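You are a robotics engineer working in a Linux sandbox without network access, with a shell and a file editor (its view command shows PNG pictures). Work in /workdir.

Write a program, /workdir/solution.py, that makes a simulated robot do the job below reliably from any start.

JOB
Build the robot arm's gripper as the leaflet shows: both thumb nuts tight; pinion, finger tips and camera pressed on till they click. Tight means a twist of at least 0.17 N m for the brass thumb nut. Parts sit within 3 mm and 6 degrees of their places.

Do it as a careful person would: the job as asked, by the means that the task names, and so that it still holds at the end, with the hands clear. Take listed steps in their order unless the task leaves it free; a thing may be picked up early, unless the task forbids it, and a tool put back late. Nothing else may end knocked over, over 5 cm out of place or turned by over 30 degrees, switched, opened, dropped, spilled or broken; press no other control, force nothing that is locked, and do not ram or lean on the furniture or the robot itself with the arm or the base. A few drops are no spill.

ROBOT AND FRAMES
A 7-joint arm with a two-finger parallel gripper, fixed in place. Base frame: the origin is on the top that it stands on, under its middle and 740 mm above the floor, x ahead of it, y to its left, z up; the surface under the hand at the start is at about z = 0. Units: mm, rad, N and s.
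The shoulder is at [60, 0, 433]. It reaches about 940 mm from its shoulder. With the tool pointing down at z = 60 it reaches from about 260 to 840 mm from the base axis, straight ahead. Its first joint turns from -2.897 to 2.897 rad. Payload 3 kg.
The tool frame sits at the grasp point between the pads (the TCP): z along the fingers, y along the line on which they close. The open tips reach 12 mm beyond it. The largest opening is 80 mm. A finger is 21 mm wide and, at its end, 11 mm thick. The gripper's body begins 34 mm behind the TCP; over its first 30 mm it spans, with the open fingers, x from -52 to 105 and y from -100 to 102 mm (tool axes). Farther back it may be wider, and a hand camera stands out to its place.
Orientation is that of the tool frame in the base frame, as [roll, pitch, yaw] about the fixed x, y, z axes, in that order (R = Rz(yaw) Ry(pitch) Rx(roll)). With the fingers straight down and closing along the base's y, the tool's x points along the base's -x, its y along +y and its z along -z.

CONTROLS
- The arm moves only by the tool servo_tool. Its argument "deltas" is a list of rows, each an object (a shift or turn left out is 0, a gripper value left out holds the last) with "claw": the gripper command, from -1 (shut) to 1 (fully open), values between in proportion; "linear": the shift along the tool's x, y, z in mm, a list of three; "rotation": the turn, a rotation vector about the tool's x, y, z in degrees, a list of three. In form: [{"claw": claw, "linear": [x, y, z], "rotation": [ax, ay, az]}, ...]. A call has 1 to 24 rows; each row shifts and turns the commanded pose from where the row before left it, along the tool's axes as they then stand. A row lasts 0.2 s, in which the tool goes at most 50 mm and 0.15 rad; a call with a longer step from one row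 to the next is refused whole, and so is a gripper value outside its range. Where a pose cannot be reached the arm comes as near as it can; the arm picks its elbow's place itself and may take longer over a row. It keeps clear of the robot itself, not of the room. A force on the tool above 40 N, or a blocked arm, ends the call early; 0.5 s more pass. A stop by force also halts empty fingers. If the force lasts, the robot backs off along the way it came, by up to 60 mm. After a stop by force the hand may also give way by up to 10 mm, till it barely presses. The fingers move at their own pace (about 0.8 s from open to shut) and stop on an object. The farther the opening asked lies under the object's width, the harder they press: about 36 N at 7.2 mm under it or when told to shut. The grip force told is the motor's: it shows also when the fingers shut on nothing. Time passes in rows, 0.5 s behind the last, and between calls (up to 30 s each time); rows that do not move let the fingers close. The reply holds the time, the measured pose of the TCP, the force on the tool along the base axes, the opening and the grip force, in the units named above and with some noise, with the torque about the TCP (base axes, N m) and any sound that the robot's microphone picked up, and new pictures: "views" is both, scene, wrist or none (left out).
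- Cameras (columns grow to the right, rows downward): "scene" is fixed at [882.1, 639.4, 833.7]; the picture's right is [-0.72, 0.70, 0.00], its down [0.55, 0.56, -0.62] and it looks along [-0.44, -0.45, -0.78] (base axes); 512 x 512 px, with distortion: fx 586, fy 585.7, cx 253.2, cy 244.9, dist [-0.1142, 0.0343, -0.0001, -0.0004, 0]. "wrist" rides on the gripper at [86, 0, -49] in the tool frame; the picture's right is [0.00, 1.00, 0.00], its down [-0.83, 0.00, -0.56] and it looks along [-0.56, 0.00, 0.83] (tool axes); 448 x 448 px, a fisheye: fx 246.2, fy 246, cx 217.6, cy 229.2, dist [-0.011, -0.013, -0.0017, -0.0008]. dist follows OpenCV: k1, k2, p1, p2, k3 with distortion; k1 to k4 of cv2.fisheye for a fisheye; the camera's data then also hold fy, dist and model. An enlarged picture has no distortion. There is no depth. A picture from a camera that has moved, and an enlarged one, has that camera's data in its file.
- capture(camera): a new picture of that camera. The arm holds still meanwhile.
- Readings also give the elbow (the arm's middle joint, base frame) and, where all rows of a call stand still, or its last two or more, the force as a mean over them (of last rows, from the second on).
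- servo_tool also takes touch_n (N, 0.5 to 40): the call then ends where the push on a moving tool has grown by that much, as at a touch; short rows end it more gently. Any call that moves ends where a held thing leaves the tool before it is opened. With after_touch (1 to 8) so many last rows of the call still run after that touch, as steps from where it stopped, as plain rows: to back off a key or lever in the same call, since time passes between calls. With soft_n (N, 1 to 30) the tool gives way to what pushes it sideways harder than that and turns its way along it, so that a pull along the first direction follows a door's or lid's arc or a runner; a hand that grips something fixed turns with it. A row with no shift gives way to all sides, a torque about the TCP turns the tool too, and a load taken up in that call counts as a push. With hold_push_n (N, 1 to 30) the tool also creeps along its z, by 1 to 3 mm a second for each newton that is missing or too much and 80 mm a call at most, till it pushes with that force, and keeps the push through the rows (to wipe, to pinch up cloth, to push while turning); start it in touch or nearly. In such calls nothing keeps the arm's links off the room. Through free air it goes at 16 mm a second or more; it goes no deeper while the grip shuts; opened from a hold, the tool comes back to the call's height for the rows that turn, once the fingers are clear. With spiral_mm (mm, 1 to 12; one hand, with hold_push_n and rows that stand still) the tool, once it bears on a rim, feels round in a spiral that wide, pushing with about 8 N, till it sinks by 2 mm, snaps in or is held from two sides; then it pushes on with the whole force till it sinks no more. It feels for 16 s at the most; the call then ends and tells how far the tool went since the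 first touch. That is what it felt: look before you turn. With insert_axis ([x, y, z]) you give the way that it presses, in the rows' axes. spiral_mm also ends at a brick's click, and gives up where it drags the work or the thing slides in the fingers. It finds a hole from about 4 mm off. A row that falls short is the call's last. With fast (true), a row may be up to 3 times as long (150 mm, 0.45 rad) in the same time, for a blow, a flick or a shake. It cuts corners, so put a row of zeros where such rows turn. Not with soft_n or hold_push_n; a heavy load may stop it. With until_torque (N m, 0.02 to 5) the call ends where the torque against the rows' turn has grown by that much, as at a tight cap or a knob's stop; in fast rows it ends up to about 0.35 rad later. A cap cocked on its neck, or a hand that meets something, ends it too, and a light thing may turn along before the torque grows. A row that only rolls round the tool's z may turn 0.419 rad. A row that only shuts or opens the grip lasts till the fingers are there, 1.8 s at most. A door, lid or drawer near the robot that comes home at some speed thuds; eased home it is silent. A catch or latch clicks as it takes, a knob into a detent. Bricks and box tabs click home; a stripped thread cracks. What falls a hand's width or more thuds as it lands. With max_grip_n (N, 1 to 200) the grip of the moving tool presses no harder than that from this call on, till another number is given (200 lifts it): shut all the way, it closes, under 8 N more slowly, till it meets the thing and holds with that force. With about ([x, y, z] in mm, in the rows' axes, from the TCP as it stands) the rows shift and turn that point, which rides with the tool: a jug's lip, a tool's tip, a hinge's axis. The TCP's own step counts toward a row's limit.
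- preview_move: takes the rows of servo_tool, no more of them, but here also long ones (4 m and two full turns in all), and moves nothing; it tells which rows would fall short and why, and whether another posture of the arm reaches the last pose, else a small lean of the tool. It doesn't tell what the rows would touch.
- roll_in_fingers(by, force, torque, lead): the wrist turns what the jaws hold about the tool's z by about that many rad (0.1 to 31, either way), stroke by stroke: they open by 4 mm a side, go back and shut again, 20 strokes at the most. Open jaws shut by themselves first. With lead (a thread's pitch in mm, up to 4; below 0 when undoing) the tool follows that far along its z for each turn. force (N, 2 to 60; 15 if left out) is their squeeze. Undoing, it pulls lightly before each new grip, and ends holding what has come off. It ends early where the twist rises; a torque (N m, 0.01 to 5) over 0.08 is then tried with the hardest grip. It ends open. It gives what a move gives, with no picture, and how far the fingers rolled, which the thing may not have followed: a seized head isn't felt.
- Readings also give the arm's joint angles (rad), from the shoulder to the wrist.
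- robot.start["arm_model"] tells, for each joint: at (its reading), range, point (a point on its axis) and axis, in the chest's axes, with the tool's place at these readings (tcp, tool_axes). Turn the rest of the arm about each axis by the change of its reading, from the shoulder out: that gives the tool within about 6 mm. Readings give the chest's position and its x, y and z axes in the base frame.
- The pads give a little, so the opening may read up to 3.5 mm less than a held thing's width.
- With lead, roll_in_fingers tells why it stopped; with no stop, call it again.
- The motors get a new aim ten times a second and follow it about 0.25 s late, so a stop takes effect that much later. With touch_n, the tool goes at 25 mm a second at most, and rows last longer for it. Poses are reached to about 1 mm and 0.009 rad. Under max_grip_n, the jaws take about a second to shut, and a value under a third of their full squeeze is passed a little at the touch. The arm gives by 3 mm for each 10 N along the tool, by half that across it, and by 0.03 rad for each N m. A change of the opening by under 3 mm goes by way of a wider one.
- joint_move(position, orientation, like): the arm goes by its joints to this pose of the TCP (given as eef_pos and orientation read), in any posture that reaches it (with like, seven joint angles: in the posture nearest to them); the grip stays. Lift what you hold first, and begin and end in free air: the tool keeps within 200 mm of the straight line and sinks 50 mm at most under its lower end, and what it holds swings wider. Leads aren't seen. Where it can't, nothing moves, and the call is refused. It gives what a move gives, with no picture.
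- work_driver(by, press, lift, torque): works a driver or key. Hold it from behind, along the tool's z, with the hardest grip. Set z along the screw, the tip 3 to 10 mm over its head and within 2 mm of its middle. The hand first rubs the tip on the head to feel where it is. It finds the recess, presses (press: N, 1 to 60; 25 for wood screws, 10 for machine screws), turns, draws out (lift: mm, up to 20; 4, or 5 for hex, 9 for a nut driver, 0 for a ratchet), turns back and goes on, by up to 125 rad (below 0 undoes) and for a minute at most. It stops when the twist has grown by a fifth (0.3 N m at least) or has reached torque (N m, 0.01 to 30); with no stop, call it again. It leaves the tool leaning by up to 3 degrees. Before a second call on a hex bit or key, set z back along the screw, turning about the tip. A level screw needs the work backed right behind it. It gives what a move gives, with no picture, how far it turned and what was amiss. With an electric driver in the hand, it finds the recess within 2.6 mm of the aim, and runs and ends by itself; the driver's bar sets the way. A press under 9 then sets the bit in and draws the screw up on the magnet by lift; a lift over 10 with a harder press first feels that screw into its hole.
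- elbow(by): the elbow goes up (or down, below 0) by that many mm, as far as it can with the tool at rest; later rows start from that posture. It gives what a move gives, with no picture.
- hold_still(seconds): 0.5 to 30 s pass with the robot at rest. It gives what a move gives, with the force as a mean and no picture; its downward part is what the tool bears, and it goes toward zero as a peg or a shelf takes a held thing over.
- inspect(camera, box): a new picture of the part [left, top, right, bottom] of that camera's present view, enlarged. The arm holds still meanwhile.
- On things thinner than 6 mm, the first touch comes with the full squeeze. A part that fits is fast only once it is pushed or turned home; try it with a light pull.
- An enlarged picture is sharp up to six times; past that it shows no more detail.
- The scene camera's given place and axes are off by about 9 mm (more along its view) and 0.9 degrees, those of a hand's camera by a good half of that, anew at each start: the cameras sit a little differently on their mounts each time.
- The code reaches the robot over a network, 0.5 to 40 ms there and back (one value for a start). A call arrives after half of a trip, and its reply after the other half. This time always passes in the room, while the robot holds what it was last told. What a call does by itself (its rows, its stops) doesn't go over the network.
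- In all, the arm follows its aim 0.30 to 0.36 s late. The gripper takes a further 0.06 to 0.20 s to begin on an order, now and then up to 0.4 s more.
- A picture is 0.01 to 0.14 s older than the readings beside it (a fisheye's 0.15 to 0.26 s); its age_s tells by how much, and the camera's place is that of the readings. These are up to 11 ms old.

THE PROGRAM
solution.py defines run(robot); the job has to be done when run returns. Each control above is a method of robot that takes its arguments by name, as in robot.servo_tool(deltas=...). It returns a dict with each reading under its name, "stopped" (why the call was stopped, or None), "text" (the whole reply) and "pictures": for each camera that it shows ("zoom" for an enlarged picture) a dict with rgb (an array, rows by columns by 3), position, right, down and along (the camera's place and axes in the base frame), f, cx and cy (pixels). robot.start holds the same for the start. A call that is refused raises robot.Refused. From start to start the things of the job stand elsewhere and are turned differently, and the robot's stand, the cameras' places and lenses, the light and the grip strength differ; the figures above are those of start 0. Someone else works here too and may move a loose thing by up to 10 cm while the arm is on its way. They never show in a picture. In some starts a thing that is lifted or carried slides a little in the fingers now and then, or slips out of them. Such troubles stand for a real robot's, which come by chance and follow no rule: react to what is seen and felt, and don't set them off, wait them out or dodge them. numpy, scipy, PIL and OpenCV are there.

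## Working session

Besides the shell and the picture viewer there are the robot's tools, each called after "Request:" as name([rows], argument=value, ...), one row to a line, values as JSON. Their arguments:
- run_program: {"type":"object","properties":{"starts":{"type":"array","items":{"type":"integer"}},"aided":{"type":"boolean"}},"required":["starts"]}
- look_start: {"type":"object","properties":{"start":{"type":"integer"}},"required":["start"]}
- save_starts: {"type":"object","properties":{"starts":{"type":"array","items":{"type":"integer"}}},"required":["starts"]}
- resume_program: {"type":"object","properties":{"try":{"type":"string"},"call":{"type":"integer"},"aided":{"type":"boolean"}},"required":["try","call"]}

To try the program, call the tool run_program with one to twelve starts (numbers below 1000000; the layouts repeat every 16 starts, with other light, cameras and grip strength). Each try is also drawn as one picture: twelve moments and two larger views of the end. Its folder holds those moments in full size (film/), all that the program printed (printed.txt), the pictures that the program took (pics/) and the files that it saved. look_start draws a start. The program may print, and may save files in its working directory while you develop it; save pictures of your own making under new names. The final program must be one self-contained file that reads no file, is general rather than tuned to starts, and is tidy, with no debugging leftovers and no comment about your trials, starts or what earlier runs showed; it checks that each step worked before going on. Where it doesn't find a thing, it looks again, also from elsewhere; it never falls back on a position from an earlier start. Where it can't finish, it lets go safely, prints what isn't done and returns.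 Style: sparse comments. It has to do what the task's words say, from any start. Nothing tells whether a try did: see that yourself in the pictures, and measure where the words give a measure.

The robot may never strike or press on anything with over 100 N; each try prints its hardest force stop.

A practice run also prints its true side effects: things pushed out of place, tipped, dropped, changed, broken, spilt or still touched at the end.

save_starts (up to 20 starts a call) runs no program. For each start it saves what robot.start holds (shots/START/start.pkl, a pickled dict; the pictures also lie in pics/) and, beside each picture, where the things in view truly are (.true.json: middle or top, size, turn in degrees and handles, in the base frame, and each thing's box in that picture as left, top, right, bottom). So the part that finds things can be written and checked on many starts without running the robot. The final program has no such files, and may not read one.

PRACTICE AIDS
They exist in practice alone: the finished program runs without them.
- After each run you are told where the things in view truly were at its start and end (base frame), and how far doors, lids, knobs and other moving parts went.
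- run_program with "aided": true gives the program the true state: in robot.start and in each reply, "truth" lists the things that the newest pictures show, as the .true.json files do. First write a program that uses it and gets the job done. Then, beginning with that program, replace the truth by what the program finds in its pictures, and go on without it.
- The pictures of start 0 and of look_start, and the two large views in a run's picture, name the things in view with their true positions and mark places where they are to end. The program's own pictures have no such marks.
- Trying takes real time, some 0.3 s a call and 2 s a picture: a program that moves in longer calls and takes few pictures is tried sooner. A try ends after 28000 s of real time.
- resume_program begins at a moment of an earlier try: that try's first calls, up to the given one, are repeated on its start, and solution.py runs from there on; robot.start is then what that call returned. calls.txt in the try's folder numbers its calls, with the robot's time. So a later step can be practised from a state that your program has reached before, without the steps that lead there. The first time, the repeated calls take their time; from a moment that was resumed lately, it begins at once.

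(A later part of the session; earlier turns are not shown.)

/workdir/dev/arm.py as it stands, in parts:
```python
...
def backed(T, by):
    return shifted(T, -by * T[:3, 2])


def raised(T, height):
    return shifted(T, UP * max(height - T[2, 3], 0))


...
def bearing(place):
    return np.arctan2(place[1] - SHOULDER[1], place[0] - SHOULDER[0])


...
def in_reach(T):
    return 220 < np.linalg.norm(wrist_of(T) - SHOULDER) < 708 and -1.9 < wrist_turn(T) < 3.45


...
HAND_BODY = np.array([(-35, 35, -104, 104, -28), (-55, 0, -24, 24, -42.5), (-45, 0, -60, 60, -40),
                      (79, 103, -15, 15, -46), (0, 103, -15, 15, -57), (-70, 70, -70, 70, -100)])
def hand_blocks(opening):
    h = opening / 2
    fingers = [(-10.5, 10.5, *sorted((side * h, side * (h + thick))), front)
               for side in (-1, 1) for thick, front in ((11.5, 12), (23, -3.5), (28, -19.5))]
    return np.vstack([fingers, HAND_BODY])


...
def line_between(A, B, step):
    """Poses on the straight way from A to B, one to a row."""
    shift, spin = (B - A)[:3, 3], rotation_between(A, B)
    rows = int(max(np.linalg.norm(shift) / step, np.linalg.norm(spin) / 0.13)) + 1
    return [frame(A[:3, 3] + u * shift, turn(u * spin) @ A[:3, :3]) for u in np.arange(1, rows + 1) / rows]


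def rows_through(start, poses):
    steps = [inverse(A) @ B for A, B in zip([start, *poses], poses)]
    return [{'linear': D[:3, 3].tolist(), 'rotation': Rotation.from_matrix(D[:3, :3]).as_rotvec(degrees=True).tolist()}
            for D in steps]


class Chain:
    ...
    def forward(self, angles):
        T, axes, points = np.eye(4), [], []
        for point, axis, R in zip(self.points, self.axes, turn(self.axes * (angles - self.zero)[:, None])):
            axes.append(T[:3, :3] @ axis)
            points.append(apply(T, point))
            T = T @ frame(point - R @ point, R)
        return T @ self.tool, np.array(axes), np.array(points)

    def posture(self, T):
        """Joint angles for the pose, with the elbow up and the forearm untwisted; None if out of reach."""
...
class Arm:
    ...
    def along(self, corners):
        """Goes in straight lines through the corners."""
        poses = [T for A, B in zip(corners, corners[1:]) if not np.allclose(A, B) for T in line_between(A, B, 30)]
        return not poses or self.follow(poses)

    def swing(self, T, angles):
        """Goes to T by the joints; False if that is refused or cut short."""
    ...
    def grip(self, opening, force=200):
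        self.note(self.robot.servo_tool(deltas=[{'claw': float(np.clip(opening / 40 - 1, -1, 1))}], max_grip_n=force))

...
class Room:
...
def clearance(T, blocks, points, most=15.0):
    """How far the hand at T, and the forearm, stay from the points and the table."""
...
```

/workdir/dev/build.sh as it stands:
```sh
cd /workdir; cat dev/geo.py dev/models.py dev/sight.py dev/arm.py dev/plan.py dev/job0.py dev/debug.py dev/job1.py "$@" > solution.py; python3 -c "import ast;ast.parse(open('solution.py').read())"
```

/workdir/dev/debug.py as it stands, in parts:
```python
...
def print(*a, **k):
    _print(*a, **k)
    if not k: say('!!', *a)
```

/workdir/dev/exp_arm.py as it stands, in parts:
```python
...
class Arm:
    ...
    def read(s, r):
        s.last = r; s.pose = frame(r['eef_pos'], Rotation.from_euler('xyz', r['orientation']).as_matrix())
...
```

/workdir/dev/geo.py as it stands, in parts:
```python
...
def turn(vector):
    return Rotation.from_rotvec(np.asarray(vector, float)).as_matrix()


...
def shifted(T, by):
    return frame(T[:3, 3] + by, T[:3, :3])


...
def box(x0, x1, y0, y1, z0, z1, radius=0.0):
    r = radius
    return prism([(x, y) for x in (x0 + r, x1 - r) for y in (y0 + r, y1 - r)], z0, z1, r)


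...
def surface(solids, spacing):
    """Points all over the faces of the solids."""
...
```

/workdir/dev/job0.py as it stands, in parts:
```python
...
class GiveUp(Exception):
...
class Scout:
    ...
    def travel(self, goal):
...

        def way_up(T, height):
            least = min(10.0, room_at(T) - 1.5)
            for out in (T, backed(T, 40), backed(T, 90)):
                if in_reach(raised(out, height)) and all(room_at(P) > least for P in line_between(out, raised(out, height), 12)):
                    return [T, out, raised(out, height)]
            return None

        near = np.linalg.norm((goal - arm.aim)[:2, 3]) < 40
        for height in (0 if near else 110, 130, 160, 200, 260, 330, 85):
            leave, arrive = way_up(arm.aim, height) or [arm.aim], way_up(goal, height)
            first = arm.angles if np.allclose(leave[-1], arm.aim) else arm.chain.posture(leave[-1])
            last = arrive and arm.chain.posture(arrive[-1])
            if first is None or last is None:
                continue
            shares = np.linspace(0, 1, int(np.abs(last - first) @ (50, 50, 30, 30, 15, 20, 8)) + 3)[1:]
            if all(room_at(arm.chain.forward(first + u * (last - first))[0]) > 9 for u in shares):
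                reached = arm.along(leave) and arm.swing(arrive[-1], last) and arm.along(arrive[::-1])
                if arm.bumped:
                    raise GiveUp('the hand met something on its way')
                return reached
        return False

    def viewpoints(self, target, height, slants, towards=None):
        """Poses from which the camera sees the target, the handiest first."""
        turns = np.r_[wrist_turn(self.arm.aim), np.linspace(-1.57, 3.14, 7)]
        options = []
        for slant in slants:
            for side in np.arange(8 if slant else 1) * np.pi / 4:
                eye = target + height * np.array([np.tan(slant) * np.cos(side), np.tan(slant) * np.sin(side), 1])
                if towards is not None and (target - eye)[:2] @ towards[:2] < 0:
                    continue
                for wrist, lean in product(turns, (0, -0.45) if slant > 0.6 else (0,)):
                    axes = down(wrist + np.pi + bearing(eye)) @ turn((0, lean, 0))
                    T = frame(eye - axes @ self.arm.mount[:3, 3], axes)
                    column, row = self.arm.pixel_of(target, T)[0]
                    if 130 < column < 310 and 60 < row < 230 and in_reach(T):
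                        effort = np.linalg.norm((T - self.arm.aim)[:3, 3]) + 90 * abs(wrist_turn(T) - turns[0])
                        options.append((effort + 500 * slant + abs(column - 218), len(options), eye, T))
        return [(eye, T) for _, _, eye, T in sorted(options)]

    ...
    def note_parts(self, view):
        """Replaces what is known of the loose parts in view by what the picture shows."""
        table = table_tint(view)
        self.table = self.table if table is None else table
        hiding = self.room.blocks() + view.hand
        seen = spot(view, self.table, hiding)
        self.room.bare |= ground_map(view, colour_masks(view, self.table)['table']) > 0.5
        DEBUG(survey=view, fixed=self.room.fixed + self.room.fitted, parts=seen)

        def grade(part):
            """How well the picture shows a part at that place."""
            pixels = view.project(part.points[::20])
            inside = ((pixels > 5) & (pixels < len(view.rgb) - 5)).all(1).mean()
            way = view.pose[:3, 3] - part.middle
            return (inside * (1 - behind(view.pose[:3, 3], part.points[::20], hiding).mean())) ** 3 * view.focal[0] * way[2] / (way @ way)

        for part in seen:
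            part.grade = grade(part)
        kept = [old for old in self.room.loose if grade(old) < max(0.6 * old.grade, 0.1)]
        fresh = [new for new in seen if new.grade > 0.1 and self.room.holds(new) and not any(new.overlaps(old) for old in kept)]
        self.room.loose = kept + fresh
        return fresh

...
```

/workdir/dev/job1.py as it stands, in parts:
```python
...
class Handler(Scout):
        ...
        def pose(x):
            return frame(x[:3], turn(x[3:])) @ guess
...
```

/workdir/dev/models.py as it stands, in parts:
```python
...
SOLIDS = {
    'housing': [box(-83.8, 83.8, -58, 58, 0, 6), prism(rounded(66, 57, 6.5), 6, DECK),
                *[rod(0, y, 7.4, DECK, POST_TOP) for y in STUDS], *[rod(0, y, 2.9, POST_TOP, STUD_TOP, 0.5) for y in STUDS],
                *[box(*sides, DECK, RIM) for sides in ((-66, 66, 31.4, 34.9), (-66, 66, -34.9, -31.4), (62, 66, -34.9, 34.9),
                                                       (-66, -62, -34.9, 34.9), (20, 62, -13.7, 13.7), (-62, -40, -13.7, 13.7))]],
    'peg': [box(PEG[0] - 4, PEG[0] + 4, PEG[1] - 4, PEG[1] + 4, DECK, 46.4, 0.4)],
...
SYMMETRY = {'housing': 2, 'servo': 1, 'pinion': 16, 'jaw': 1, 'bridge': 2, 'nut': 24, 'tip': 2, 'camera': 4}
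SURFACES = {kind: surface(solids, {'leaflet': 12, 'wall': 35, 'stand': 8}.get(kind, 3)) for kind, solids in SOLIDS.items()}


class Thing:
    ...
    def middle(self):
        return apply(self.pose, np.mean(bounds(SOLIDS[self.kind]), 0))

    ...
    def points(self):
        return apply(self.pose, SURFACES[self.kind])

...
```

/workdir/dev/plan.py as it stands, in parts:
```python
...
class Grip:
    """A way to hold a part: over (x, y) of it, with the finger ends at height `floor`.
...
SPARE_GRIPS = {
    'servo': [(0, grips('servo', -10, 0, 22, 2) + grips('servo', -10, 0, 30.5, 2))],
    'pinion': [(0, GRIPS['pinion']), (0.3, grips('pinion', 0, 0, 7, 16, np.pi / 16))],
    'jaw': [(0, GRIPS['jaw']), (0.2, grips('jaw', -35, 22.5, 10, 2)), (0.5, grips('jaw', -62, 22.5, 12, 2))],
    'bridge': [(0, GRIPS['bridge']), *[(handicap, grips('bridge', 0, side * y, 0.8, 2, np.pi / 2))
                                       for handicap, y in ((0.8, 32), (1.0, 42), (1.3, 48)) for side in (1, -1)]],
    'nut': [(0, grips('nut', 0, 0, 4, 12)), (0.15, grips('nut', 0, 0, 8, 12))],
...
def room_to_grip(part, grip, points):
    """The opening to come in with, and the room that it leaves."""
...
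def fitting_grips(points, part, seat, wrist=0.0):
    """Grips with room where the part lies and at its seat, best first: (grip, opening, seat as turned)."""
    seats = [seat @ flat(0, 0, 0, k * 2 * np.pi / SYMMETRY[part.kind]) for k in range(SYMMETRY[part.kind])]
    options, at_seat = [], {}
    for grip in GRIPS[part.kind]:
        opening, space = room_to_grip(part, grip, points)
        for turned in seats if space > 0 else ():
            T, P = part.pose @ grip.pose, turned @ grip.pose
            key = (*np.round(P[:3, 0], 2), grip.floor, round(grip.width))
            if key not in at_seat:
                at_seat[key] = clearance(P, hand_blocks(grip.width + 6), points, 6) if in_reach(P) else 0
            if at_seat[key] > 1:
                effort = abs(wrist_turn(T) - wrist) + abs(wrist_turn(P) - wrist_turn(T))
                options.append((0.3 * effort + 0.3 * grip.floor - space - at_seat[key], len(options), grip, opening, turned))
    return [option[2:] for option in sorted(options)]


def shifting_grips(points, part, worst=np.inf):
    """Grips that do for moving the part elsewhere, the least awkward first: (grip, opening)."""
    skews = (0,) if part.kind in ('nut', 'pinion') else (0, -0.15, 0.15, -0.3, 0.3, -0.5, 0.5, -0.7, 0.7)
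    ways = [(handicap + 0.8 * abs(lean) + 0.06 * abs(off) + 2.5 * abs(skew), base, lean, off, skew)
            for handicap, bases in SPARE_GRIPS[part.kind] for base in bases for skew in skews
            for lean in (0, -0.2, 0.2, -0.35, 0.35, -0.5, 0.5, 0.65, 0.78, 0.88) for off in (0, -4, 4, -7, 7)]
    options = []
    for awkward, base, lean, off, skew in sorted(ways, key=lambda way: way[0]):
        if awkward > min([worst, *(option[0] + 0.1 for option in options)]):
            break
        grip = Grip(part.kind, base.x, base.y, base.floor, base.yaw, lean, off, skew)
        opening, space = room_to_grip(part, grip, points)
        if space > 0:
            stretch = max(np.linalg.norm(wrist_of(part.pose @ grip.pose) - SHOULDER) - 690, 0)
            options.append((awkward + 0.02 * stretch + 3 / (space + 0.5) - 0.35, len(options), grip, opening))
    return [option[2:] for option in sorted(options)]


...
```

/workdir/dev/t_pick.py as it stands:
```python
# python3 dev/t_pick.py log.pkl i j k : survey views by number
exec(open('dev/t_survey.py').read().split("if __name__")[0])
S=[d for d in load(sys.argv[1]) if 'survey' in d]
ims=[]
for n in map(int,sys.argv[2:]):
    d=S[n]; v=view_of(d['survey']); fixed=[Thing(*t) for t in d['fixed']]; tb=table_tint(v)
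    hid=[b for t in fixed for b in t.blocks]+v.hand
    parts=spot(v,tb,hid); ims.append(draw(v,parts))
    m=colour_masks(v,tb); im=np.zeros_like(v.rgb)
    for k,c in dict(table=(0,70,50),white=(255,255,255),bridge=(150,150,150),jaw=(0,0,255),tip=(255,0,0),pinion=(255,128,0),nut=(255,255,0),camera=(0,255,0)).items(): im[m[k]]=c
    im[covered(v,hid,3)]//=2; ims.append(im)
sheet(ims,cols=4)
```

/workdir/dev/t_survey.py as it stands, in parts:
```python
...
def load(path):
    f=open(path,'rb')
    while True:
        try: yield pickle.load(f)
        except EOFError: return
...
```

```bash
cd /workdir; sed -n '/== bridge/,$p' runs/025_start7/say.txt; echo; cat runs/025_start2/say.txt; tail -12 runs/025_start2/spy.txt | cut -c1-420
```

```text
== bridge plate 253.7
located bridge [108.2 169.3] -6 0.81 0.84
shift bridge 0 48 0.8 lean 0.78 off -7 skew -0.15
down 286.1 [-256.5  140.5   17.3] F [-0.2  0.5  0.3] w 46.0
missed 287.4 [-256.6  139.7   17.6] F [-0.1 -0.1  0.3] w 0.0
!! bridge plate: the fingers did not close on the bridge
located bridge [ 98.8 166.3] 3 0.78 0.8
shift bridge 0 48 0.8 lean 0.78 off -7 skew 0
down 324.9 [-272.7  153.3   17.3] F [-0.3  0.4 -0.2] w 43.3
missed 325.9 [-272.8  153.2   17.2] F [ 0.1 -0.2 -0.2] w 37.1
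!! bridge plate: the fingers did not close on the bridge
located bridge [ 98.2 165.9] 3 0.79 0.43
located bridge [ 98.4 166. ] 3 0.79 0.42
located bridge [ 98.5 165.1] 4 0.73 0.82
shift bridge 0 48 0.8 lean 0.78 off -7 skew 0
down 369.5 [-274.3  152.2   16.9] F [-0.6 -0.8  0.1] w 43.1
missed 371.2 [-274.2  152.    16.8] F [ 0.4 -0.1  0.1] w 37.2
!! bridge plate: the fingers did not close on the bridge
located bridge [ 98.6 165.8] 4 0.79 0.81
shift bridge 0 48 0.8 lean 0.78 off -7 skew 0
down 405.8 [-274.   153.    16.8] F [ 0.1  0.2 -1.1] w 42.9
missed 407.8 [-274.   152.9   16.7] F [-0.   0.   0.1] w 36.7
!! bridge plate: the fingers did not close on the bridge
located bridge [ 98.3 165. ] 3 0.79 0.43
!! NOT DONE no loose bridge was found
!! finished 4 469.7

calibration [452.672 254.53   -0.523  -2.356   5.908   1.607   8.658   0.004  -0.01    0.003] 0.9176858862356824
[('nut', 309, 319), ('ser', 276, 8), ('jaw', 425, 49), ('jaw', 502, 116), ('nut', 625, 272), ('bri', 547, 509), ('tip', 649, 412), ('pin', 561, 226), ('tip', 554, 155), ('cam', 582, 293), ('bri', 241, -22)]
== servo 52.4
located servo [275.4   5.7] 165 0.64 0.92
shift servo -10 0 22 lean 0.2 off 0 skew 0
close [0.4 0. ] -0.008 0.98
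down 77.3 [298.8  51.3  36.5] F [-0.4  0.   1.1] w 33.9
held [0.  0.3 0.2] [ 0.005 -0.001 -0.016] 0.86 w 19.1 20.000000000000004
!! NOT DONE there is no place to set the servo down
!! finished 0 87.1
43 hold_still {'seconds': 0.5} rows=0 | time: 70.2 | eef_pos: [283.3, 2.8, 75.6] | orientation: [3.14, -0.199, 2.875] | contact_force: [0.1, -0.1, -0.6] | mean force: [0.14, -0.15, 0.05] | moment: [0.01, -0.02, -0.02] | grip_width: 33.9 | grasp_force: 0.0 | joint angles: [-2.147, -0.555, 2.562, 2.831, 1.592, 0.426, -0.895]
44 inspect {'camera': 'wrist', 'box': [116, 166, 299, 348]} rows=0 | 2.11 times; it has an f, cx and cy of its own
45 servo_tool {} rows=3 | time: 71.7 | eef_pos: [280.2, 3.5, 60.6] | orientation: [3.142, -0.201, 2.868] | contact_force: [-0.6, -0.5, 0.3] | mean force: [0.24, -0.12, -0.45] | moment: [-0.01, -0.05, -0.02] | grip_width: 33.9 | grasp_force: 0.1 | joint angles: [-2.094, -0.651, 2.545, 2.798, 1.693, 0.496, -0.946] | joints allow a turn about the tool's z of: [2.967, -2.793]
46 servo_tool {} rows=3 | time: 72.9 | eef_pos: [281.3, 4.4, 60.6] | orientation: [3.14, -0.201, 2.868] | contact_force: [0.9, -0.3, 0.4] | mean force: [-0.05, -0.19, -0.19] | moment: [0.03, -0.01, 0.0] | grip_width: 33.9 | grasp_force: 0.0 | joint angles: [-2.093, -0.649, 2.545, 2.796, 1.689, 0.494, -0.941] | joints allow a turn about the tool's z of: [2.967, -2.793]
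47 servo_tool {} rows=3 | time: 74.2 | eef_pos: [282.4, 4.5, 60.5] | orientation: [3.142, -0.201, 2.868] | contact_force: [-0.1, -0.1, 0.4] | mean force: [0.15, -0.15, 0.18] | moment: [0.01, 0.02, -0.01] | grip_width: 33.9 | grasp_force: 0.1 | joint angles: [-2.093, -0.651, 2.543, 2.794, 1.686, 0.496, -0.937] | joints allow a turn about the tool's z of: [2.967, -2.793]
48 servo_tool {} rows=3 | time: 75.4 | eef_pos: [283.3, 4.3, 60.5] | orientation: [3.142, -0.201, 2.868] | contact_force: [-0.1, 0.4, 0.2] | mean force: [0.11, 0.12, -0.2] | moment: [0.0, -0.01, 0.01] | grip_width: 33.9 | grasp_force: 0.0 | joint angles: [-2.093, -0.651, 2.543, 2.793, 1.682, 0.496, -0.935] | joints allow a turn about the tool's z of: [2.967, -2.793]
49 servo_tool {'touch_n': 5} rows=6 | time: 77.3 | eef_pos: [277.7, 6.9, 36.0] | orientation: [3.14, -0.201, 2.868] | contact_force: [-0.4, 0.0, 1.1] | moment: [0.02, -0.01, 0.01] | grip_width: 33.9 | grasp_force: 0.0 | joint angles: [-2.046, -0.782, 2.553, 2.745, 1.813, 0.578, -0.993] | joints allow a turn about the tool's z of: [3.142, -2.793]
50 servo_tool {'max_grip_n': 200} rows=1 | time: 78.6 | eef_pos: [277.6, 6.9, 36.0] | orientation: [3.14, -0.201, 2.868] | contact_force: [0.1, 0.3, -0.1] | mean force: [-0.24, 0.24, 0.38] | moment: [-0.01, 0.02, 0.0] | grip_width: 19.1 | grasp_force: 43.5 | joint angles: [-2.046, -0.782, 2.553, 2.745, 1.813, 0.578, -0.993] | joints allow a turn about the tool's z of: [3.142, -2.793]
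51 hold_still {'seconds': 0.5} rows=0 | time: 79.6 | eef_pos: [277.6, 6.9, 36.0] | orientation: [3.14, -0.201, 2.868] | contact_force: [0.3, 0.9, 0.5] | mean force: [-0.19, -0.02, 0.06] | moment: [0.0, 0.01, 0.04] | grip_width: 19.1 | grasp_force: 43.6 | joint angles: [-2.046, -0.782, 2.553, 2.745, 1.813, 0.578, -0.993]
52 inspect {'camera': 'wrist', 'box': [93, 212, 312, 431]} rows=0 | 1.33 times; it has an f, cx and cy of its own
53 servo_tool {} rows=2 | time: 80.9 | eef_pos: [280.4, 5.8, 55.4] | orientation: [3.142, -0.201, 2.868] | contact_force: [0.0, 0.0, -1.0] | moment: [0.04, -0.04, 0.0] | grip_width: 19.1 | grasp_force: 44.3 | joint angles: [-2.014, -0.707, 2.501, 2.787, 1.73, 0.559, -0.941] | joints allow a turn about the tool's z of: [2.967, -2.793]
54 servo_tool {} rows=5 | time: 87.1 | eef_pos: [278.6, 7.2, 260.5] | orientation: [3.142, -0.199, 2.871] | contact_force: [-0.1, -0.6, -0.5] | moment: [0.0, 0.01, -0.03] | grip_width: 19.1 | grasp_force: 43.7 | joint angles: [-0.984, -1.48, 1.33, 3.023, 1.21, 1.674, -0.6] | joints allow a turn about the tool's z of: [2.618, -2.967]
```

```bash
cd /workdir; grep -n "time: 32[3-7]\.\|time: 28[5-9]\." runs/025_start7/spy.txt | cut -c1-330; sed -n 30,43p runs/025_start2/spy.txt | cut -c1-700 | sed "s/contact_force.*grip_width//"; ls runs/025_start7/pics | tail -22 | tr '\n' ' '
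```

```text
201:201 servo_tool {} rows=3 | time: 285.0 | eef_pos: [117.8, 233.1, 22.0] | orientation: [-3.14, -0.779, -1.831] | contact_force: [0.0, -0.8, -0.5] | mean force: [0.11, 0.15, -0.09] | moment: [0.01, -0.06, 0.05] | grip_width: 46.0 | grasp_force: 0.0 | joint angles: [1.283, 0.705, 0.028, 2.506, -0.03, 0.707, 0.03] | joints allow
202:202 servo_tool {'touch_n': 5} rows=2 | time: 286.1 | eef_pos: [115.4, 229.0, 16.9] | orientation: [-3.14, -0.779, -1.831] | contact_force: [-0.2, 0.5, 0.3] | moment: [-0.03, -0.03, 0.02] | grip_width: 46.0 | grasp_force: 0.0 | joint angles: [1.285, 0.721, 0.03, 2.512, -0.03, 0.688, 0.033] | joints allow a turn about the tool
203:203 servo_tool {'max_grip_n': 200} rows=1 | time: 287.4 | eef_pos: [115.9, 228.4, 17.2] | orientation: [-3.14, -0.778, -1.829] | contact_force: [-0.2, 0.7, -0.4] | mean force: [-0.09, -0.06, 0.28] | moment: [-0.01, 0.01, 0.0] | grip_width: 0.0 | grasp_force: 29.0 | joint angles: [1.285, 0.721, 0.028, 2.512, -0.03, 0.688, 0.0
204:204 servo_tool {'max_grip_n': 200} rows=1 | time: 288.6 | eef_pos: [115.9, 228.4, 17.1] | orientation: [-3.14, -0.778, -1.829] | contact_force: [-0.3, 0.1, 0.1] | mean force: [0.08, 0.04, -0.19] | moment: [-0.01, 0.0, 0.0] | grip_width: 46.2 | grasp_force: 0.1 | joint angles: [1.285, 0.721, 0.028, 2.512, -0.03, 0.688, 0.031]
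205:205 servo_tool {} rows=2 | time: 289.7 | eef_pos: [120.8, 243.4, 32.9] | orientation: [-3.14, -0.777, -1.829] | contact_force: [-0.1, -0.1, -0.2] | moment: [-0.01, -0.02, -0.02] | grip_width: 46.2 | grasp_force: 0.0 | joint angles: [1.279, 0.674, 0.031, 2.496, -0.031, 0.749, 0.03] | joints allow a turn about the tool's z of:
218:218 servo_tool {} rows=3 | time: 323.8 | eef_pos: [95.2, 230.2, 20.5] | orientation: [-3.138, -0.773, -1.515] | contact_force: [0.3, 0.4, -0.2] | mean force: [0.07, -0.14, -0.08] | moment: [-0.03, 0.0, 0.01] | grip_width: 43.3 | grasp_force: 0.1 | joint angles: [1.522, 0.705, -0.037, 2.532, -0.126, 0.675, -0.014] | joints al
219:219 servo_tool {'touch_n': 5} rows=2 | time: 324.9 | eef_pos: [94.9, 226.6, 16.9] | orientation: [3.14, -0.782, -1.512] | contact_force: [-0.3, 0.4, -0.2] | moment: [-0.02, 0.03, -0.01] | grip_width: 43.3 | grasp_force: 0.0 | joint angles: [1.52, 0.721, -0.035, 2.529, -0.126, 0.672, -0.016] | joints allow a turn about the to
220:220 servo_tool {'max_grip_n': 200} rows=1 | time: 325.9 | eef_pos: [94.9, 226.5, 16.8] | orientation: [3.14, -0.782, -1.512] | contact_force: [0.2, 1.1, 0.5] | mean force: [0.09, -0.15, -0.21] | moment: [-0.01, 0.0, -0.02] | grip_width: 37.1 | grasp_force: 39.8 | joint angles: [1.52, 0.721, -0.035, 2.529, -0.126, 0.672, -0.0
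221:221 servo_tool {'max_grip_n': 200} rows=1 | time: 327.2 | eef_pos: [94.9, 226.5, 16.8] | orientation: [3.14, -0.782, -1.512] | contact_force: [0.1, 0.2, -0.1] | mean force: [-0.05, -0.19, 0.06] | moment: [0.01, 0.01, 0.02] | grip_width: 43.1 | grasp_force: 0.1 | joint angles: [1.52, 0.721, -0.035, 2.529, -0.126, 0.672, -0.01
30 joint_move {'position': [382.1624410419685, 216.7973774315349, 247.11434734621736], 'like': [0.5923296108118757, -0.10478574782660449, 4.37136648684213e-05, 2.763865812460682, 0.00014209323046749788, 0.4823627249941737, -3.12267750770294], 'orientation': [3.141592653589793, 0.0, 0.5735165788350141]} rows=0 | time: 46.8 | eef_pos: [381.7, 217.6, 247.2] | orientation: [-3.138, 0.002, 0.574] | : 80.2 | grasp_force: 0.1 | joint angles: [0.635, -0.105, -0.044, 2.763, -0.003, 0.485, -3.121]
31 hold_still {'seconds': 0.5} rows=0 | time: 47.8 | eef_pos: [381.6, 217.4, 247.4] | orientation: [-3.138, 0.0, 0.574] | : 80.2 | grasp_force: 0.1 | joint angles: [0.635, -0.106, -0.044, 2.765, -0.002, 0.483, -3.122]
32 capture {'camera': 'wrist'} rows=0 | taken
33 joint_move {'position': [627.7560953649853, 340.48379345165, 247.11434734621736], 'like': [0.540171599939948, 0.5602107219857839, 1.7705421709974948e-05, 1.76498596685456, 4.875335330497804e-05, 0.8163278352064403, -3.129785503790056], 'orientation': [3.141592653589793, 0.0, 0.5285025929790972]} rows=0 | time: 51.4 | eef_pos: [627.6, 340.4, 246.8] | orientation: [3.138, 0.001, 0.533] | : 80.2 | grasp_force: 0.1 | joint angles: [0.522, 0.56, 0.023, 1.765, -0.021, 0.819, -3.119]
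34 hold_still {'seconds': 0.5} rows=0 | time: 52.4 | eef_pos: [627.4, 340.4, 246.8] | orientation: [3.138, 0.001, 0.533] | : 80.2 | grasp_force: 0.0 | joint angles: [0.522, 0.56, 0.023, 1.766, -0.021, 0.817, -3.119]
35 capture {'camera': 'wrist'} rows=0 | taken
36 joint_move {'position': [399.7386644963505, 13.972653913808628, 249.62216430735222], 'like': [0.026277366205322752, -0.030905951030157693, 0.00945654717359844, 2.597105237106909, 0.015090270106804457, 1.0252459958623092, -3.1235519884759575], 'orientation': [3.141592653589793, 0.4500000000000002, 0.007005315187571304]} rows=0 | time: 56.2 | eef_pos: [399.5, 13.7, 249.7] | orientation: [-3.14, 0.445, 0.007] | : 80.2 | grasp_force: 0.0 | joint angles: [0.122, -0.035, -0.087, 2.601, 0.012, 1.021, -3.122]
37 hold_still {'seconds': 0.5} rows=0 | time: 57.2 | eef_pos: [399.6, 14.0, 249.5] | orientation: [-3.141, 0.447, 0.009] | : 80.2 | grasp_force: 0.0 | joint angles: [0.122, -0.033, -0.087, 2.601, 0.01, 1.021, -3.121]
38 inspect {'camera': 'wrist', 'box': [142, 81, 293, 233]} rows=0 | 2.46 times; it has an f, cx and cy of its own
39 servo_tool {'max_grip_n': 200} rows=1 | time: 59.1 | eef_pos: [399.6, 14.0, 249.4] | orientation: [-3.141, 0.447, 0.009] | : 33.9 | grasp_force: 0.1 | joint angles: [0.122, -0.033, -0.087, 2.601, 0.01, 1.021, -3.121] | joints allow a turn about the tool's z of: [5.061, -0.524]
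40 servo_tool {} rows=3 | time: 60.6 | eef_pos: [399.6, 14.2, 328.3] | orientation: [-3.141, 0.445, 0.009] | : 33.9 | grasp_force: 0.1 | joint angles: [0.028, -0.209, 0.007, 2.545, 0.014, 1.251, -3.122] | joints allow a turn about the tool's z of: [5.236, -0.524]
41 joint_move {'position': [301.68691836456674, -1.4317188361347948, 330.0], 'like': [-0.053249770234777824, -0.7656603036680536, 0.019853995869495666, 2.9902732950209527, 0.0649158097987347, 1.1128429546474892, 0.19059694694155732], 'orientation': [3.141592653589793, -0.20000000000000018, 2.8763932378193475]} rows=0 | time: 65.9 | eef_pos: [302.1, -1.9, 330.6] | orientation: [-3.141, -0.199, 2.88] | : 33.9 | grasp_force: 0.1 | joint angles: [-0.059, -0.766, 0.024, 2.988, 0.068, 1.115, 0.183]
42 servo_tool {} rows=10 | time: 69.2 | eef_pos: [283.2, 2.9, 75.7] | orientation: [3.14, -0.199, 2.875] | : 33.9 | grasp_force: 0.0 | joint angles: [-2.147, -0.555, 2.562, 2.831, 1.592, 0.426, -0.897] | joints allow a turn about the tool's z of: [2.967, -2.618]
43 hold_still {'seconds': 0.5} rows=0 | time: 70.2 | eef_pos: [283.3, 2.8, 75.6] | orientation: [3.14, -0.199, 2.875] | : 33.9 | grasp_force: 0.0 | joint angles: [-2.147, -0.555, 2.562, 2.831, 1.592, 0.426, -0.895]
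309_wrist.json 309_wrist.png 312_wrist.json 312_wrist.png 315_wrist.json 315_wrist.png 319_wrist.json 319_wrist.png 322_wrist.json 322_wrist.png 325_wrist.json 325_wrist.png 328_wrist.json 328_wrist.png 331_wrist.json 331_wrist.png 334_wrist.json 334_wrist.png 338_wrist.json 338_wrist.png 341_wrist.json 341_wrist.png 
```

```bash
cd /workdir; python3 dev/t_pick.py runs/025_start2/log.pkl 0 1 2 && python3 - <<'E'
exec(open('dev/t_survey.py').read().split("if __name__")[0])
for d in load('runs/025_start2/log.pkl'):
    if 'survey' in d: print(d['survey']['pose'][:3,3].round(),[(k[:3],*Thing(k,T).middle[:2].round().tolist(),round(s,2)) for k,T,s in d['parts']])
E
```

```text
[394. 194. 290.] [('nut', 309.0, 319.0, 0.89), ('ser', 275.0, 8.0, 0.79), ('jaw', 425.0, 48.0, 0.74), ('jaw', 503.0, 116.0, 0.66)]
[452. 255. 290.] [('nut', 309.0, 319.0, 0.89), ('ser', 276.0, 8.0, 0.76), ('jaw', 425.0, 49.0, 0.71), ('pin', 561.0, 228.0, 0.67), ('jaw', 502.0, 116.0, 0.65), ('tip', 553.0, 155.0, 0.61)]
[699. 375. 289.] [('nut', 625.0, 272.0, 0.91), ('bri', 547.0, 509.0, 0.75), ('tip', 649.0, 412.0, 0.74), ('nut', 309.0, 319.0, 0.74), ('pin', 561.0, 226.0, 0.73), ('bri', 67.0, -233.0, 0.66), ('jaw', 519.0, 134.0, 0.63), ('tip', 554.0, 155.0, 0.61), ('cam', 582.0, 293.0, 0.53), ('bri', 241.0, -22.0, 0.46), ('bri', 22.0, 142.0, 0.45), ('jaw', 432.0, 48.0, 0.43), ('ser', 279.0, 11.0, 0.42)]
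[490.   8. 253.] [('ser', 275.0, 3.0, 0.64)]
```

View /workdir/tmp/a.png

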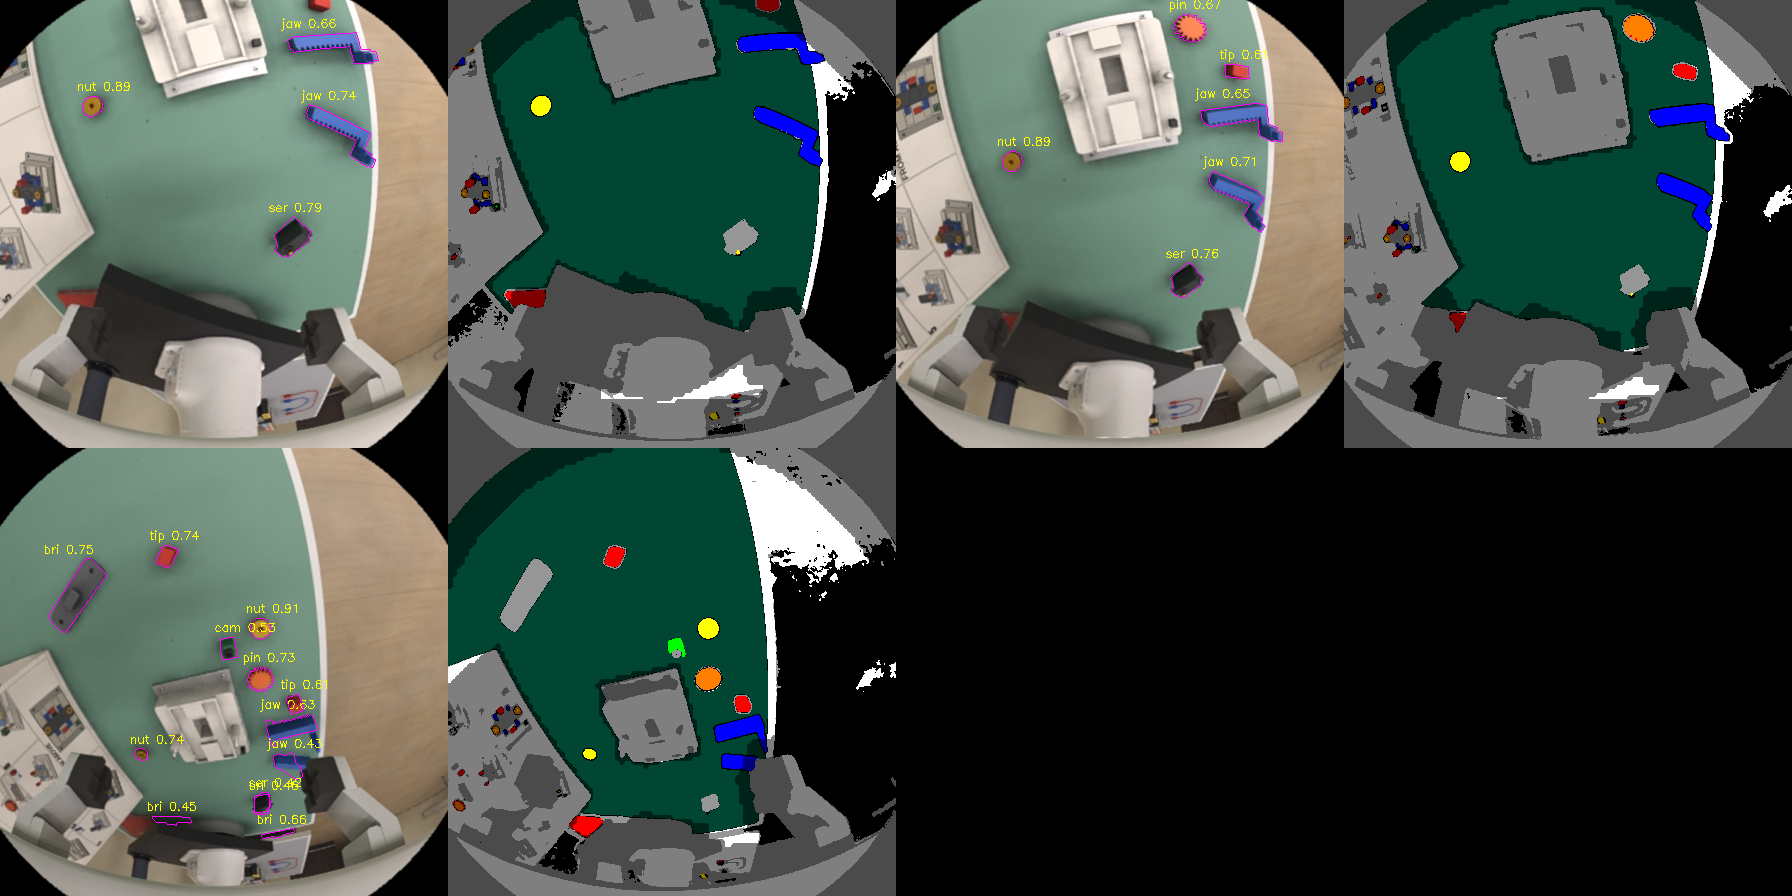

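```bash
cd /workdir; python3 - <<'E'
p='dev/job0.py'; s=open(p).read()
a=s.index("        def way_up(T, height):"); b=s.index("    def viewpoints(")
s=s[:a]+'''        def way_up(T, height):
            least = min(10.0, room_at(T) - 1.5)
            outward = 90 * turn((0, 0, bearing(T[:3, 3])))[:, 0]
            for back, out in ((0, 0), (40, 0), (90, 0), (15, outward), (50, outward)):
                corners = [T, backed(T, back), shifted(backed(T, back), out)]
                corners.append(raised(corners[-1], height))
                if all(in_reach(P) and room_at(P) > least for P in lines_through(corners, 12)):
                    return corners
            return None

        def is_clear(first, last):
            shares = np.linspace(0, 1, int(np.abs(last - first) @ (50, 50, 30, 30, 15, 20, 8)) + 3)[1:]
            return all(room_at(arm.chain.forward(first + u * (last - first))[0]) > 9 for u in shares)

        near = np.linalg.norm((goal - arm.aim)[:2, 3]) < 40
        for height in (0 if near else 110, 130, 160, 200, 85, 260, 330):
            leave, arrive = way_up(arm.aim, height) or [arm.aim], way_up(goal, height)
            first = arm.angles if np.allclose(leave[-1], arm.aim) else arm.chain.posture(leave[-1])
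            last = arrive and arm.chain.posture(arrive[-1])
            if first is not None and last is not None and is_clear(first, last):
                if arm.along(leave) and is_clear(arm.angles, last) and arm.swing(arrive[-1], last) and arm.along(arrive[::-1]):
                    return True
                if arm.bumped:
                    raise GiveUp('the hand met something on its way')
                if self.held and self.held.kind and arm.width < self.grip.width - 4.5:
                    break
        return False

'''+s[b:]
s=s.replace("max(0.6 * old.grade, 0.1)","max(0.6 * old.grade, 0.2)").replace("new.grade > 0.1 and","new.grade > 0.2 and")
s=s.replace("if self.held and self.held.kind and arm.width","if self.held and arm.width")
open(p,'w').write(s)
p='dev/arm.py'; s=open(p).read()
s=s.replace('''def rows_through(''','''def lines_through(corners, step):
    return [T for A, B in zip(corners, corners[1:]) if not np.allclose(A, B) for T in line_between(A, B, step)]


def rows_through(''')
s=s.replace('''        poses = [T for A, B in zip(corners, corners[1:]) if not np.allclose(A, B) for T in line_between(A, B, 30)]
''','''        poses = lines_through(corners, 30)
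''')
s=s.replace("return 220 < np.linalg","return 228 < np.linalg")
open(p,'w').write(s)
p='dev/plan.py'; s=open(p).read()
s=s.replace("""        opening, space = room_to_grip(part, grip, points)
        if space > 0:
            stretch""","""        opening, space = room_to_grip(part, grip, points)
        if space > 0 and grip.width > base.width - 1:
            stretch""")
open(p,'w').write(s)
E
cat dev/t_plan.py; time python3 dev/t_plan.py $(seq 0 15)
```

```text
import sys,json,pickle,time
exec(''.join(open(f'dev/{n}.py').read() for n in ('geo','models','sight','arm','plan')))
src=open('dev/job1.py').read(); exec(src[src.index('class Step'):src.index('class Astray')])
LAY=pickle.load(open('dev/layouts.pkl','rb'))
def shift(room,part,seat,line,tag):
    t=time.time(); pts=room.points(part); g=shifting_grips(pts,part); t1=time.time()
    if not g: line.append(f'{tag}{part.kind[:3]}:NONE{part.middle[:2].round()}'); return
    g,op=g[0]; th=next(free_places(room,part,g,seat),None)
    line.append(f'{tag}{part.kind[:3]}:[{part.middle[:2].round()} {g.x},{g.y},{g.floor} L{g.lean} o{g.off} s{g.skew} r{room_to_grip(part,g,pts)[1]:.1f} ->{None if th is None else th[:2,3].round()} {t1-t:.0f}+{time.time()-t1:.0f}s]')
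    if th is not None: part.pose=th
for i in map(int,sys.argv[1:]):
    d=LAY[i]; room=Room(); room.housing=Thing('housing',d['H']); room.fixed+=[Thing('housing',d['H']),Thing('peg',d['H']),Thing('leaflet',d['L'])]; room.loose=[Thing(*p) for p in d['parts']]; room.bare=d['bare']
    room.bare=cv2.morphologyEx(room.bare.astype(np.uint8),cv2.MORPH_CLOSE,np.ones((41,41),np.uint8))>0
    line=[]; t0=time.time()
    for part in room.loose:
        last=max(k for k,s in enumerate(STEPS) if s.kind==part.kind)
        pts=np.concatenate([t.points for t in room.fixed[1:2]+[Thing(s.kind,d['H']@s.seat) for s in STEPS[:last]]])
        if np.linalg.norm(part.middle-d['H'][:3,3])<160 and not shifting_grips(pts,part,0.7): shift(room,part,d['H']@STEPS[last].seat,line,'EARLY ')
    for step in STEPS:
        seat=d['H']@step.seat
        c=[p for p in room.loose if p.kind==step.kind]; part=min(c,key=lambda p:np.linalg.norm(p.middle-seat[:3,3]))
        if not fitting_grips(room.points(part),part,seat,0): shift(room,part,seat,line,'')
        room.loose.remove(part); room.fixed.append(Thing(step.kind,seat))
    print(i,' '.join(line),round(time.time()-t0,1))
0 jaw:[[782. 256.] 0,0,26.5 L-0.35 o0 s0 r8.0 ->[721. 181.] 0+0s] bri:[[145. 198.] 0,0,6 L0.88 o0 s0 r5.2 ->[225. 300.] 1+0s] nut:[[579. 264.] 0,0,4 L0.5 o0 s0 r8.0 ->[575. 325.] 1+0s] tip:[[402. 183.] 0,0,14 L0.35 o0 s0 r8.0 ->[350. 175.] 0+0s] 5.6
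1 nut:[[399. 275.] 0,0,4 L0.35 o0 s0 r6.6 ->[525. 325.] 1+0s] nut:[[544. 228.] 0,0,8 L-0.35 o0 s0 r7.2 ->[600. 225.] 2+0s] tip:[[235. 109.] 0,0,7 L-0.2 o0 s0 r8.0 ->[300. 300.] 0+0s] 7.2
2 ser:[[275.   6.] -10,0,22 L0.35 o0 s0 r8.0 ->[340. 128.] 0+0s] 1.6
3 ser:[[ 493. -200.] -10,0,30.5 L0.35 o0 s0 r6.2 ->[ 591. -296.] 0+0s] jaw:[[ 673. -553.] 0,0,26.5 L-0.35 o0 s0 r8.0 ->[ 488. -440.] 0+0s] bri:[[ 237. -139.] 0,0,6 L0.2 o0 s0 r8.0 ->[ 275. -225.] 0+0s] tip:[[255.  31.] 0,0,7 L-0.35 o0 s0 r8.0 ->[ 350. -100.] 0+0s] 2.4
4 EARLY tip:[[535. 258.] 0,0,7 L0.5 o-7 s0.3 r4.1 ->[575. 325.] 9+0s] jaw:[[818. 237.] 0,0,26.5 L-0.35 o0 s0 r8.0 ->[687. 185.] 0+0s] 11.0
5 EARLY tip:[[454. 212.] 0,0,14 L0.35 o-7 s0.5 r6.5 ->[375.   0.] 8+0s] bri:[[144. 135.] 0,32,0.8 L0.78 o0 s0 r5.0 ->[375. 275.] 3+0s] cam:[[288. -53.] 0,0,8 L0.2 o0 s0 r8.0 ->[375.   0.] 0+0s] 13.2
6 ser:[[ 253. -129.] -10,0,22 L0.2 o0 s0 r8.0 ->[340. -99.] 0+0s] bri:[[618. -75.] 0,0,6 L0.2 o0 s0 r7.7 ->[675. -75.] 0+0s] tip:[[ 599. -165.] 0,0,14 L0.78 o0 s0 r5.1 ->[ 675. -150.] 4+0s] 7.3
7 jaw:[[659. 449.] 0,0,26.5 L0.2 o0 s0 r8.0 ->[637. 380.] 0+0s] bri:[[108. 169.] 0,42,0.8 L0.88 o0 s0 r0.2 ->None 16+2s] tip:[[225. 111.] 0,0,7 L-0.35 o0 s0 r8.0 ->[325. 150.] 0+0s] 19.7
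8 ser:[[553.  80.] -10,0,30.5 L-0.5 o0 s0 r8.0 ->[585.  49.] 0+0s] jaw:[[860. 235.] 0,0,26.5 L0.65 o0 s0 r8.0 ->[703. 187.] 0+0s] bri:[[275.  79.] 0,0,6 L0.2 o0 s0 r8.0 ->[375.  25.] 0+0s] nut:[[401. 216.] 0,0,8 L0.35 o0 s0 r7.7 ->[325. 250.] 1+0s] 4.9
9 jaw:[[830. 207.] 0,0,26.5 L0.2 o0 s0 r8.0 ->[666. 189.] 0+0s] 1.8
10 bri:[[183. 137.] 0,0,6 L0.78 o0 s0.3 r6.9 ->[275. 225.] 3+0s] tip:[[441. 226.] 0,0,14 L0.2 o0 s0 r7.8 ->[425. 275.] 0+0s] tip:[[176. 234.] 0,0,7 L-0.5 o0 s0 r8.0 ->[200. 275.] 0+0s] cam:[[447. -17.] 0,0,14 L0.2 o0 s0 r8.0 ->[425.   0.] 0+0s] 5.6
11 bri:[[185.  82.] 0,0,6 L0.88 o0 s0 r6.4 ->[125. 325.] 0+0s] 1.8
12 bri:[[153. 122.] 0,0,6 L0.88 o0 s0 r6.4 ->[225. 275.] 0+0s] tip:[[432.  42.] 0,0,7 L0.35 o0 s0 r8.0 ->[375.  25.] 0+0s] 2.4
13 jaw:[[ 220. -247.] 0,0,26.5 L-0.2 o0 s0 r8.0 ->[ 236. -284.] 0+0s] jaw:[[252. -40.] 0,0,26.5 L0.35 o0 s0 r8.0 ->[338. -65.] 0+0s] nut:[[ 666. -516.] 0,0,4 L-0.35 o0 s0 r8.0 ->[ 575. -400.] 0+0s] tip:[[ 352. -377.] 0,0,7 L0.35 o-7 s0 r5.8 ->[ 350. -450.] 2+0s] 4.8
14 jaw:[[467. 290.] -35,22.5,10 L0.2 o0 s0 r8.0 ->[463. 347.] 0+0s] bri:[[158. 179.] 0,0,6 L0.88 o-4 s0 r5.2 ->[125. 325.] 2+0s] 4.1
15 jaw:[[402. 749.] 0,0,26.5 L-0.5 o0 s0 r8.0 ->[338. 569.] 0+0s] jaw:[[536. 660.] 0,0,26.5 L-0.35 o0 s0 r8.0 ->[413. 527.] 0+0s] tip:[[337. 399.] 0,0,7 L0.35 o0 s0 r8.0 ->[400. 400.] 0+0s] cam:[[123. 267.] 0,0,8 L-0.35 o0 s0 r8.0 ->[125. 300.] 0+0s] 2.3
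real	1m38.117s
user	1m38.157s
sys	0m0.096s
```

```bash
cd /workdir; python3 - <<'E'
import sys,pickle
exec(''.join(open(f'dev/{n}.py').read() for n in ('geo','models','sight','arm','plan')))
d=pickle.load(open('dev/layouts.pkl','rb'))[7]
room=Room(); room.housing=Thing('housing',d['H']); room.fixed+=[Thing('housing',d['H']),Thing('leaflet',d['L'])]; room.loose=[Thing(*p) for p in d['parts']]
p=[p for p in room.loose if p.kind=='bridge'][0]; pts=room.points(p)
for y in (36,40,42,44,46,48,50):
  for lean in (.65,.78,.88):
    g=Grip('bridge',0,y,.8,1.5*np.pi,lean); T=p.pose@g.pose
    print(y,lean,round(g.width,1),round(clearance(T,HAND_BODY,pts,10),1),round(clearance(T,hand_blocks(51),pts,10),1),room_to_grip(p,g,pts),end=' | ')
  print()
E
```

```text
36 0.65 38.0 0.0 0.0 (0, 0) | 36 0.78 38.0 0.0 0.0 (0, 0) | 36 0.88 38.0 0.0 0.0 (0, 0) | 
40 0.65 38.0 0.0 0.0 (0, 0) | 40 0.78 38.0 0.0 0.0 (0, 0) | 40 0.88 38.0 1.2 1.2 (np.float64(46.0), np.float64(0.22685724781847938)) | 
42 0.65 38.0 0.0 0.0 (0, 0) | 42 0.78 38.0 0.0 0.0 (0, 0) | 42 0.88 38.0 1.2 1.2 (np.float64(45.99999999999999), np.float64(0.22685724781847938)) | 
44 0.65 38.0 0.0 0.0 (0, 0) | 44 0.78 38.0 0.0 0.0 (0, 0) | 44 0.88 38.0 0.1 0.1 (0, 0) | 
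46 0.65 37.0 0.0 0.0 (0, 0) | 46 0.78 38.0 0.3 0.3 (0, 0) | 46 0.88 38.0 0.0 0.0 (0, 0) | 
48 0.65 36.8 0.0 0.0 (0, 0) | 48 0.78 36.8 1.4 1.4 (np.float64(44.817075488499206), np.float64(0.3725374871842604)) | 48 0.88 36.8 0.0 0.0 (0, 0) | 
50 0.65 34.5 0.0 0.0 (0, 0) | 50 0.78 34.5 0.0 0.0 (0, 0) | 50 0.88 34.5 0.0 0.0 (0, 0) | 
```

```bash
cd /workdir; python3 - <<'E'
p='dev/plan.py'; s=open(p).read()
s=s.replace("if space > 0 and grip.width > base.width - 1:","if space > 0:")
s=s.replace("""    skews = (0,) if part.kind in ('nut', 'pinion') else (0, -0.15, 0.15, -0.3, 0.3, -0.5, 0.5, -0.7, 0.7)
    ways = [(handicap + 0.8 * abs(lean) + 0.06 * abs(off) + 2.5 * abs(skew), base, lean, off, skew)
            for handicap, bases in SPARE_GRIPS[part.kind] for base in bases for skew in skews
            for lean in (0, -0.2, 0.2, -0.35, 0.35, -0.5, 0.5, 0.65, 0.78, 0.88) for off in (0, -4, 4, -7, 7)]
""","""    skews = (0,) if part.kind in ('nut', 'pinion') else (0, -0.15, 0.15, -0.3, 0.3, -0.5, 0.5, -0.7, 0.7)
    ways = [(handicap + 0.8 * abs(lean) + 0.06 * abs(off) + 2.5 * abs(skew), base, lean, off, skew)
            for handicap, bases in SPARE_GRIPS[part.kind] for base in bases
            for off, skew in (product((0, -4, 4, -7, 7), skews) if base.floor > 1 else [(0, 0)])
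            for lean in (0, -0.2, 0.2, -0.35, 0.35, -0.5, 0.5, 0.65, 0.78, 0.88)]
""")
s=s.replace("((0.8, 32), (1.0, 42), (1.3, 48))","((0.8, 32), (1.0, 42), (1.3, 48), (1.5, 52))")
open(p,'w').write(s)
p='dev/models.py'; s=open(p).read()
s=s.replace("""for kind, solids in SOLIDS.items()}
""","""for kind, solids in SOLIDS.items()}
SURFACES['bridge'] = surface([box(-18.5, 18.5, -56.5, 56.5, 0, 4), SOLIDS['bridge'][1]], 3)
""")
open(p,'w').write(s)
E
python3 dev/t_plan.py 7 5 10 0 14; sh dev/build.sh
```

```text
7 jaw:[[659. 449.] 0,0,26.5 L0.2 o0 s0 r8.0 ->[637. 380.] 0+0s] bri:[[108. 169.] 0,48,0.8 L0.78 o0 s0 r0.4 ->[400. 150.] 3+0s] tip:[[225. 111.] 0,0,7 L-0.35 o0 s0 r8.0 ->[325. 150.] 0+0s] 4.8
5 EARLY tip:[[454. 212.] 0,0,14 L0.35 o-7 s0.5 r6.5 ->[375.   0.] 8+0s] bri:[[144. 135.] 0,32,0.8 L0.78 o0 s0 r5.0 ->[375. 275.] 2+0s] cam:[[288. -53.] 0,0,8 L0.2 o0 s0 r8.0 ->[375.   0.] 0+0s] 12.1
10 bri:[[183. 137.] 0,0,6 L0.78 o0 s0.3 r6.9 ->[275. 225.] 2+0s] tip:[[441. 226.] 0,0,14 L0.2 o0 s0 r7.8 ->[425. 275.] 0+0s] tip:[[176. 234.] 0,0,7 L-0.5 o0 s0 r8.0 ->[200. 275.] 0+0s] cam:[[447. -17.] 0,0,14 L0.2 o0 s0 r8.0 ->[425.   0.] 0+0s] 4.9
0 jaw:[[782. 256.] 0,0,26.5 L-0.35 o0 s0 r8.0 ->[721. 181.] 0+0s] bri:[[145. 198.] 0,0,6 L0.88 o0 s0 r5.2 ->[225. 300.] 1+0s] nut:[[579. 264.] 0,0,4 L0.5 o0 s0 r8.0 ->[575. 325.] 1+0s] tip:[[402. 183.] 0,0,14 L0.35 o0 s0 r8.0 ->[350. 175.] 1+0s] 6.1
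14 jaw:[[467. 290.] -35,22.5,10 L0.2 o0 s0 r8.0 ->[463. 347.] 0+0s] bri:[[158. 179.] 0,0,6 L0.88 o-4 s0 r5.2 ->[125. 325.] 2+0s] 4.3
```

```bash
cd /workdir; python3 - <<'E'
import sys,pickle
exec(''.join(open(f'dev/{n}.py').read() for n in ('geo','models','sight','arm','plan')))
d=pickle.load(open('dev/layouts.pkl','rb'))[7]
room=Room(); room.housing=Thing('housing',d['H']); room.fixed+=[Thing('housing',d['H']),Thing('leaflet',d['L'])]; room.loose=[Thing(*p) for p in d['parts']]
p=[p for p in room.loose if p.kind=='bridge'][0]; pts=room.points(p)
for y in (42,48,52):
  for lean in (.72,.78,.83,.88):
    g=Grip('bridge',0,y,.8,1.5*np.pi,lean); T=p.pose@g.pose
    print(y,lean,round(g.width,1),[round(float(clearance(T,HAND_BODY[k:k+1],pts,10)),1) for k in range(6)],round(float(clearance(T,HAND_BODY,room.fixed[0].points,10)),1))
E
```

```text
42 0.72 37.0 [1.5, 10.0, 10.0, 3.4, 0.0, 10.0] 0.0
42 0.78 37.0 [4.4, 8.2, 10.0, 5.0, 0.0, 10.0] 0.0
42 0.83 37.0 [3.6, 4.7, 10.0, 7.0, 0.6, 10.0] 0.6
42 0.88 37.0 [1.4, 1.2, 7.3, 6.8, 3.8, 10.0] 1.2
48 0.72 37.0 [3.5, 10.0, 10.0, 3.4, 0.0, 10.0] 0.0
48 0.78 37.0 [1.4, 8.2, 10.0, 6.4, 1.7, 10.0] 1.7
48 0.83 37.0 [0.0, 4.7, 10.0, 6.0, 5.0, 10.0] 4.7
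48 0.88 37.0 [0.0, 1.2, 7.3, 6.7, 8.5, 10.0] 1.2
52 0.72 37.0 [0.7, 10.0, 10.0, 4.9, 0.5, 10.0] 0.5
52 0.78 37.0 [0.0, 8.2, 10.0, 5.0, 4.5, 10.0] 4.5
52 0.83 37.0 [0.0, 4.7, 10.0, 6.1, 8.0, 10.0] 4.7
52 0.88 37.0 [0.0, 1.2, 7.3, 6.9, 10.0, 10.0] 1.2
```

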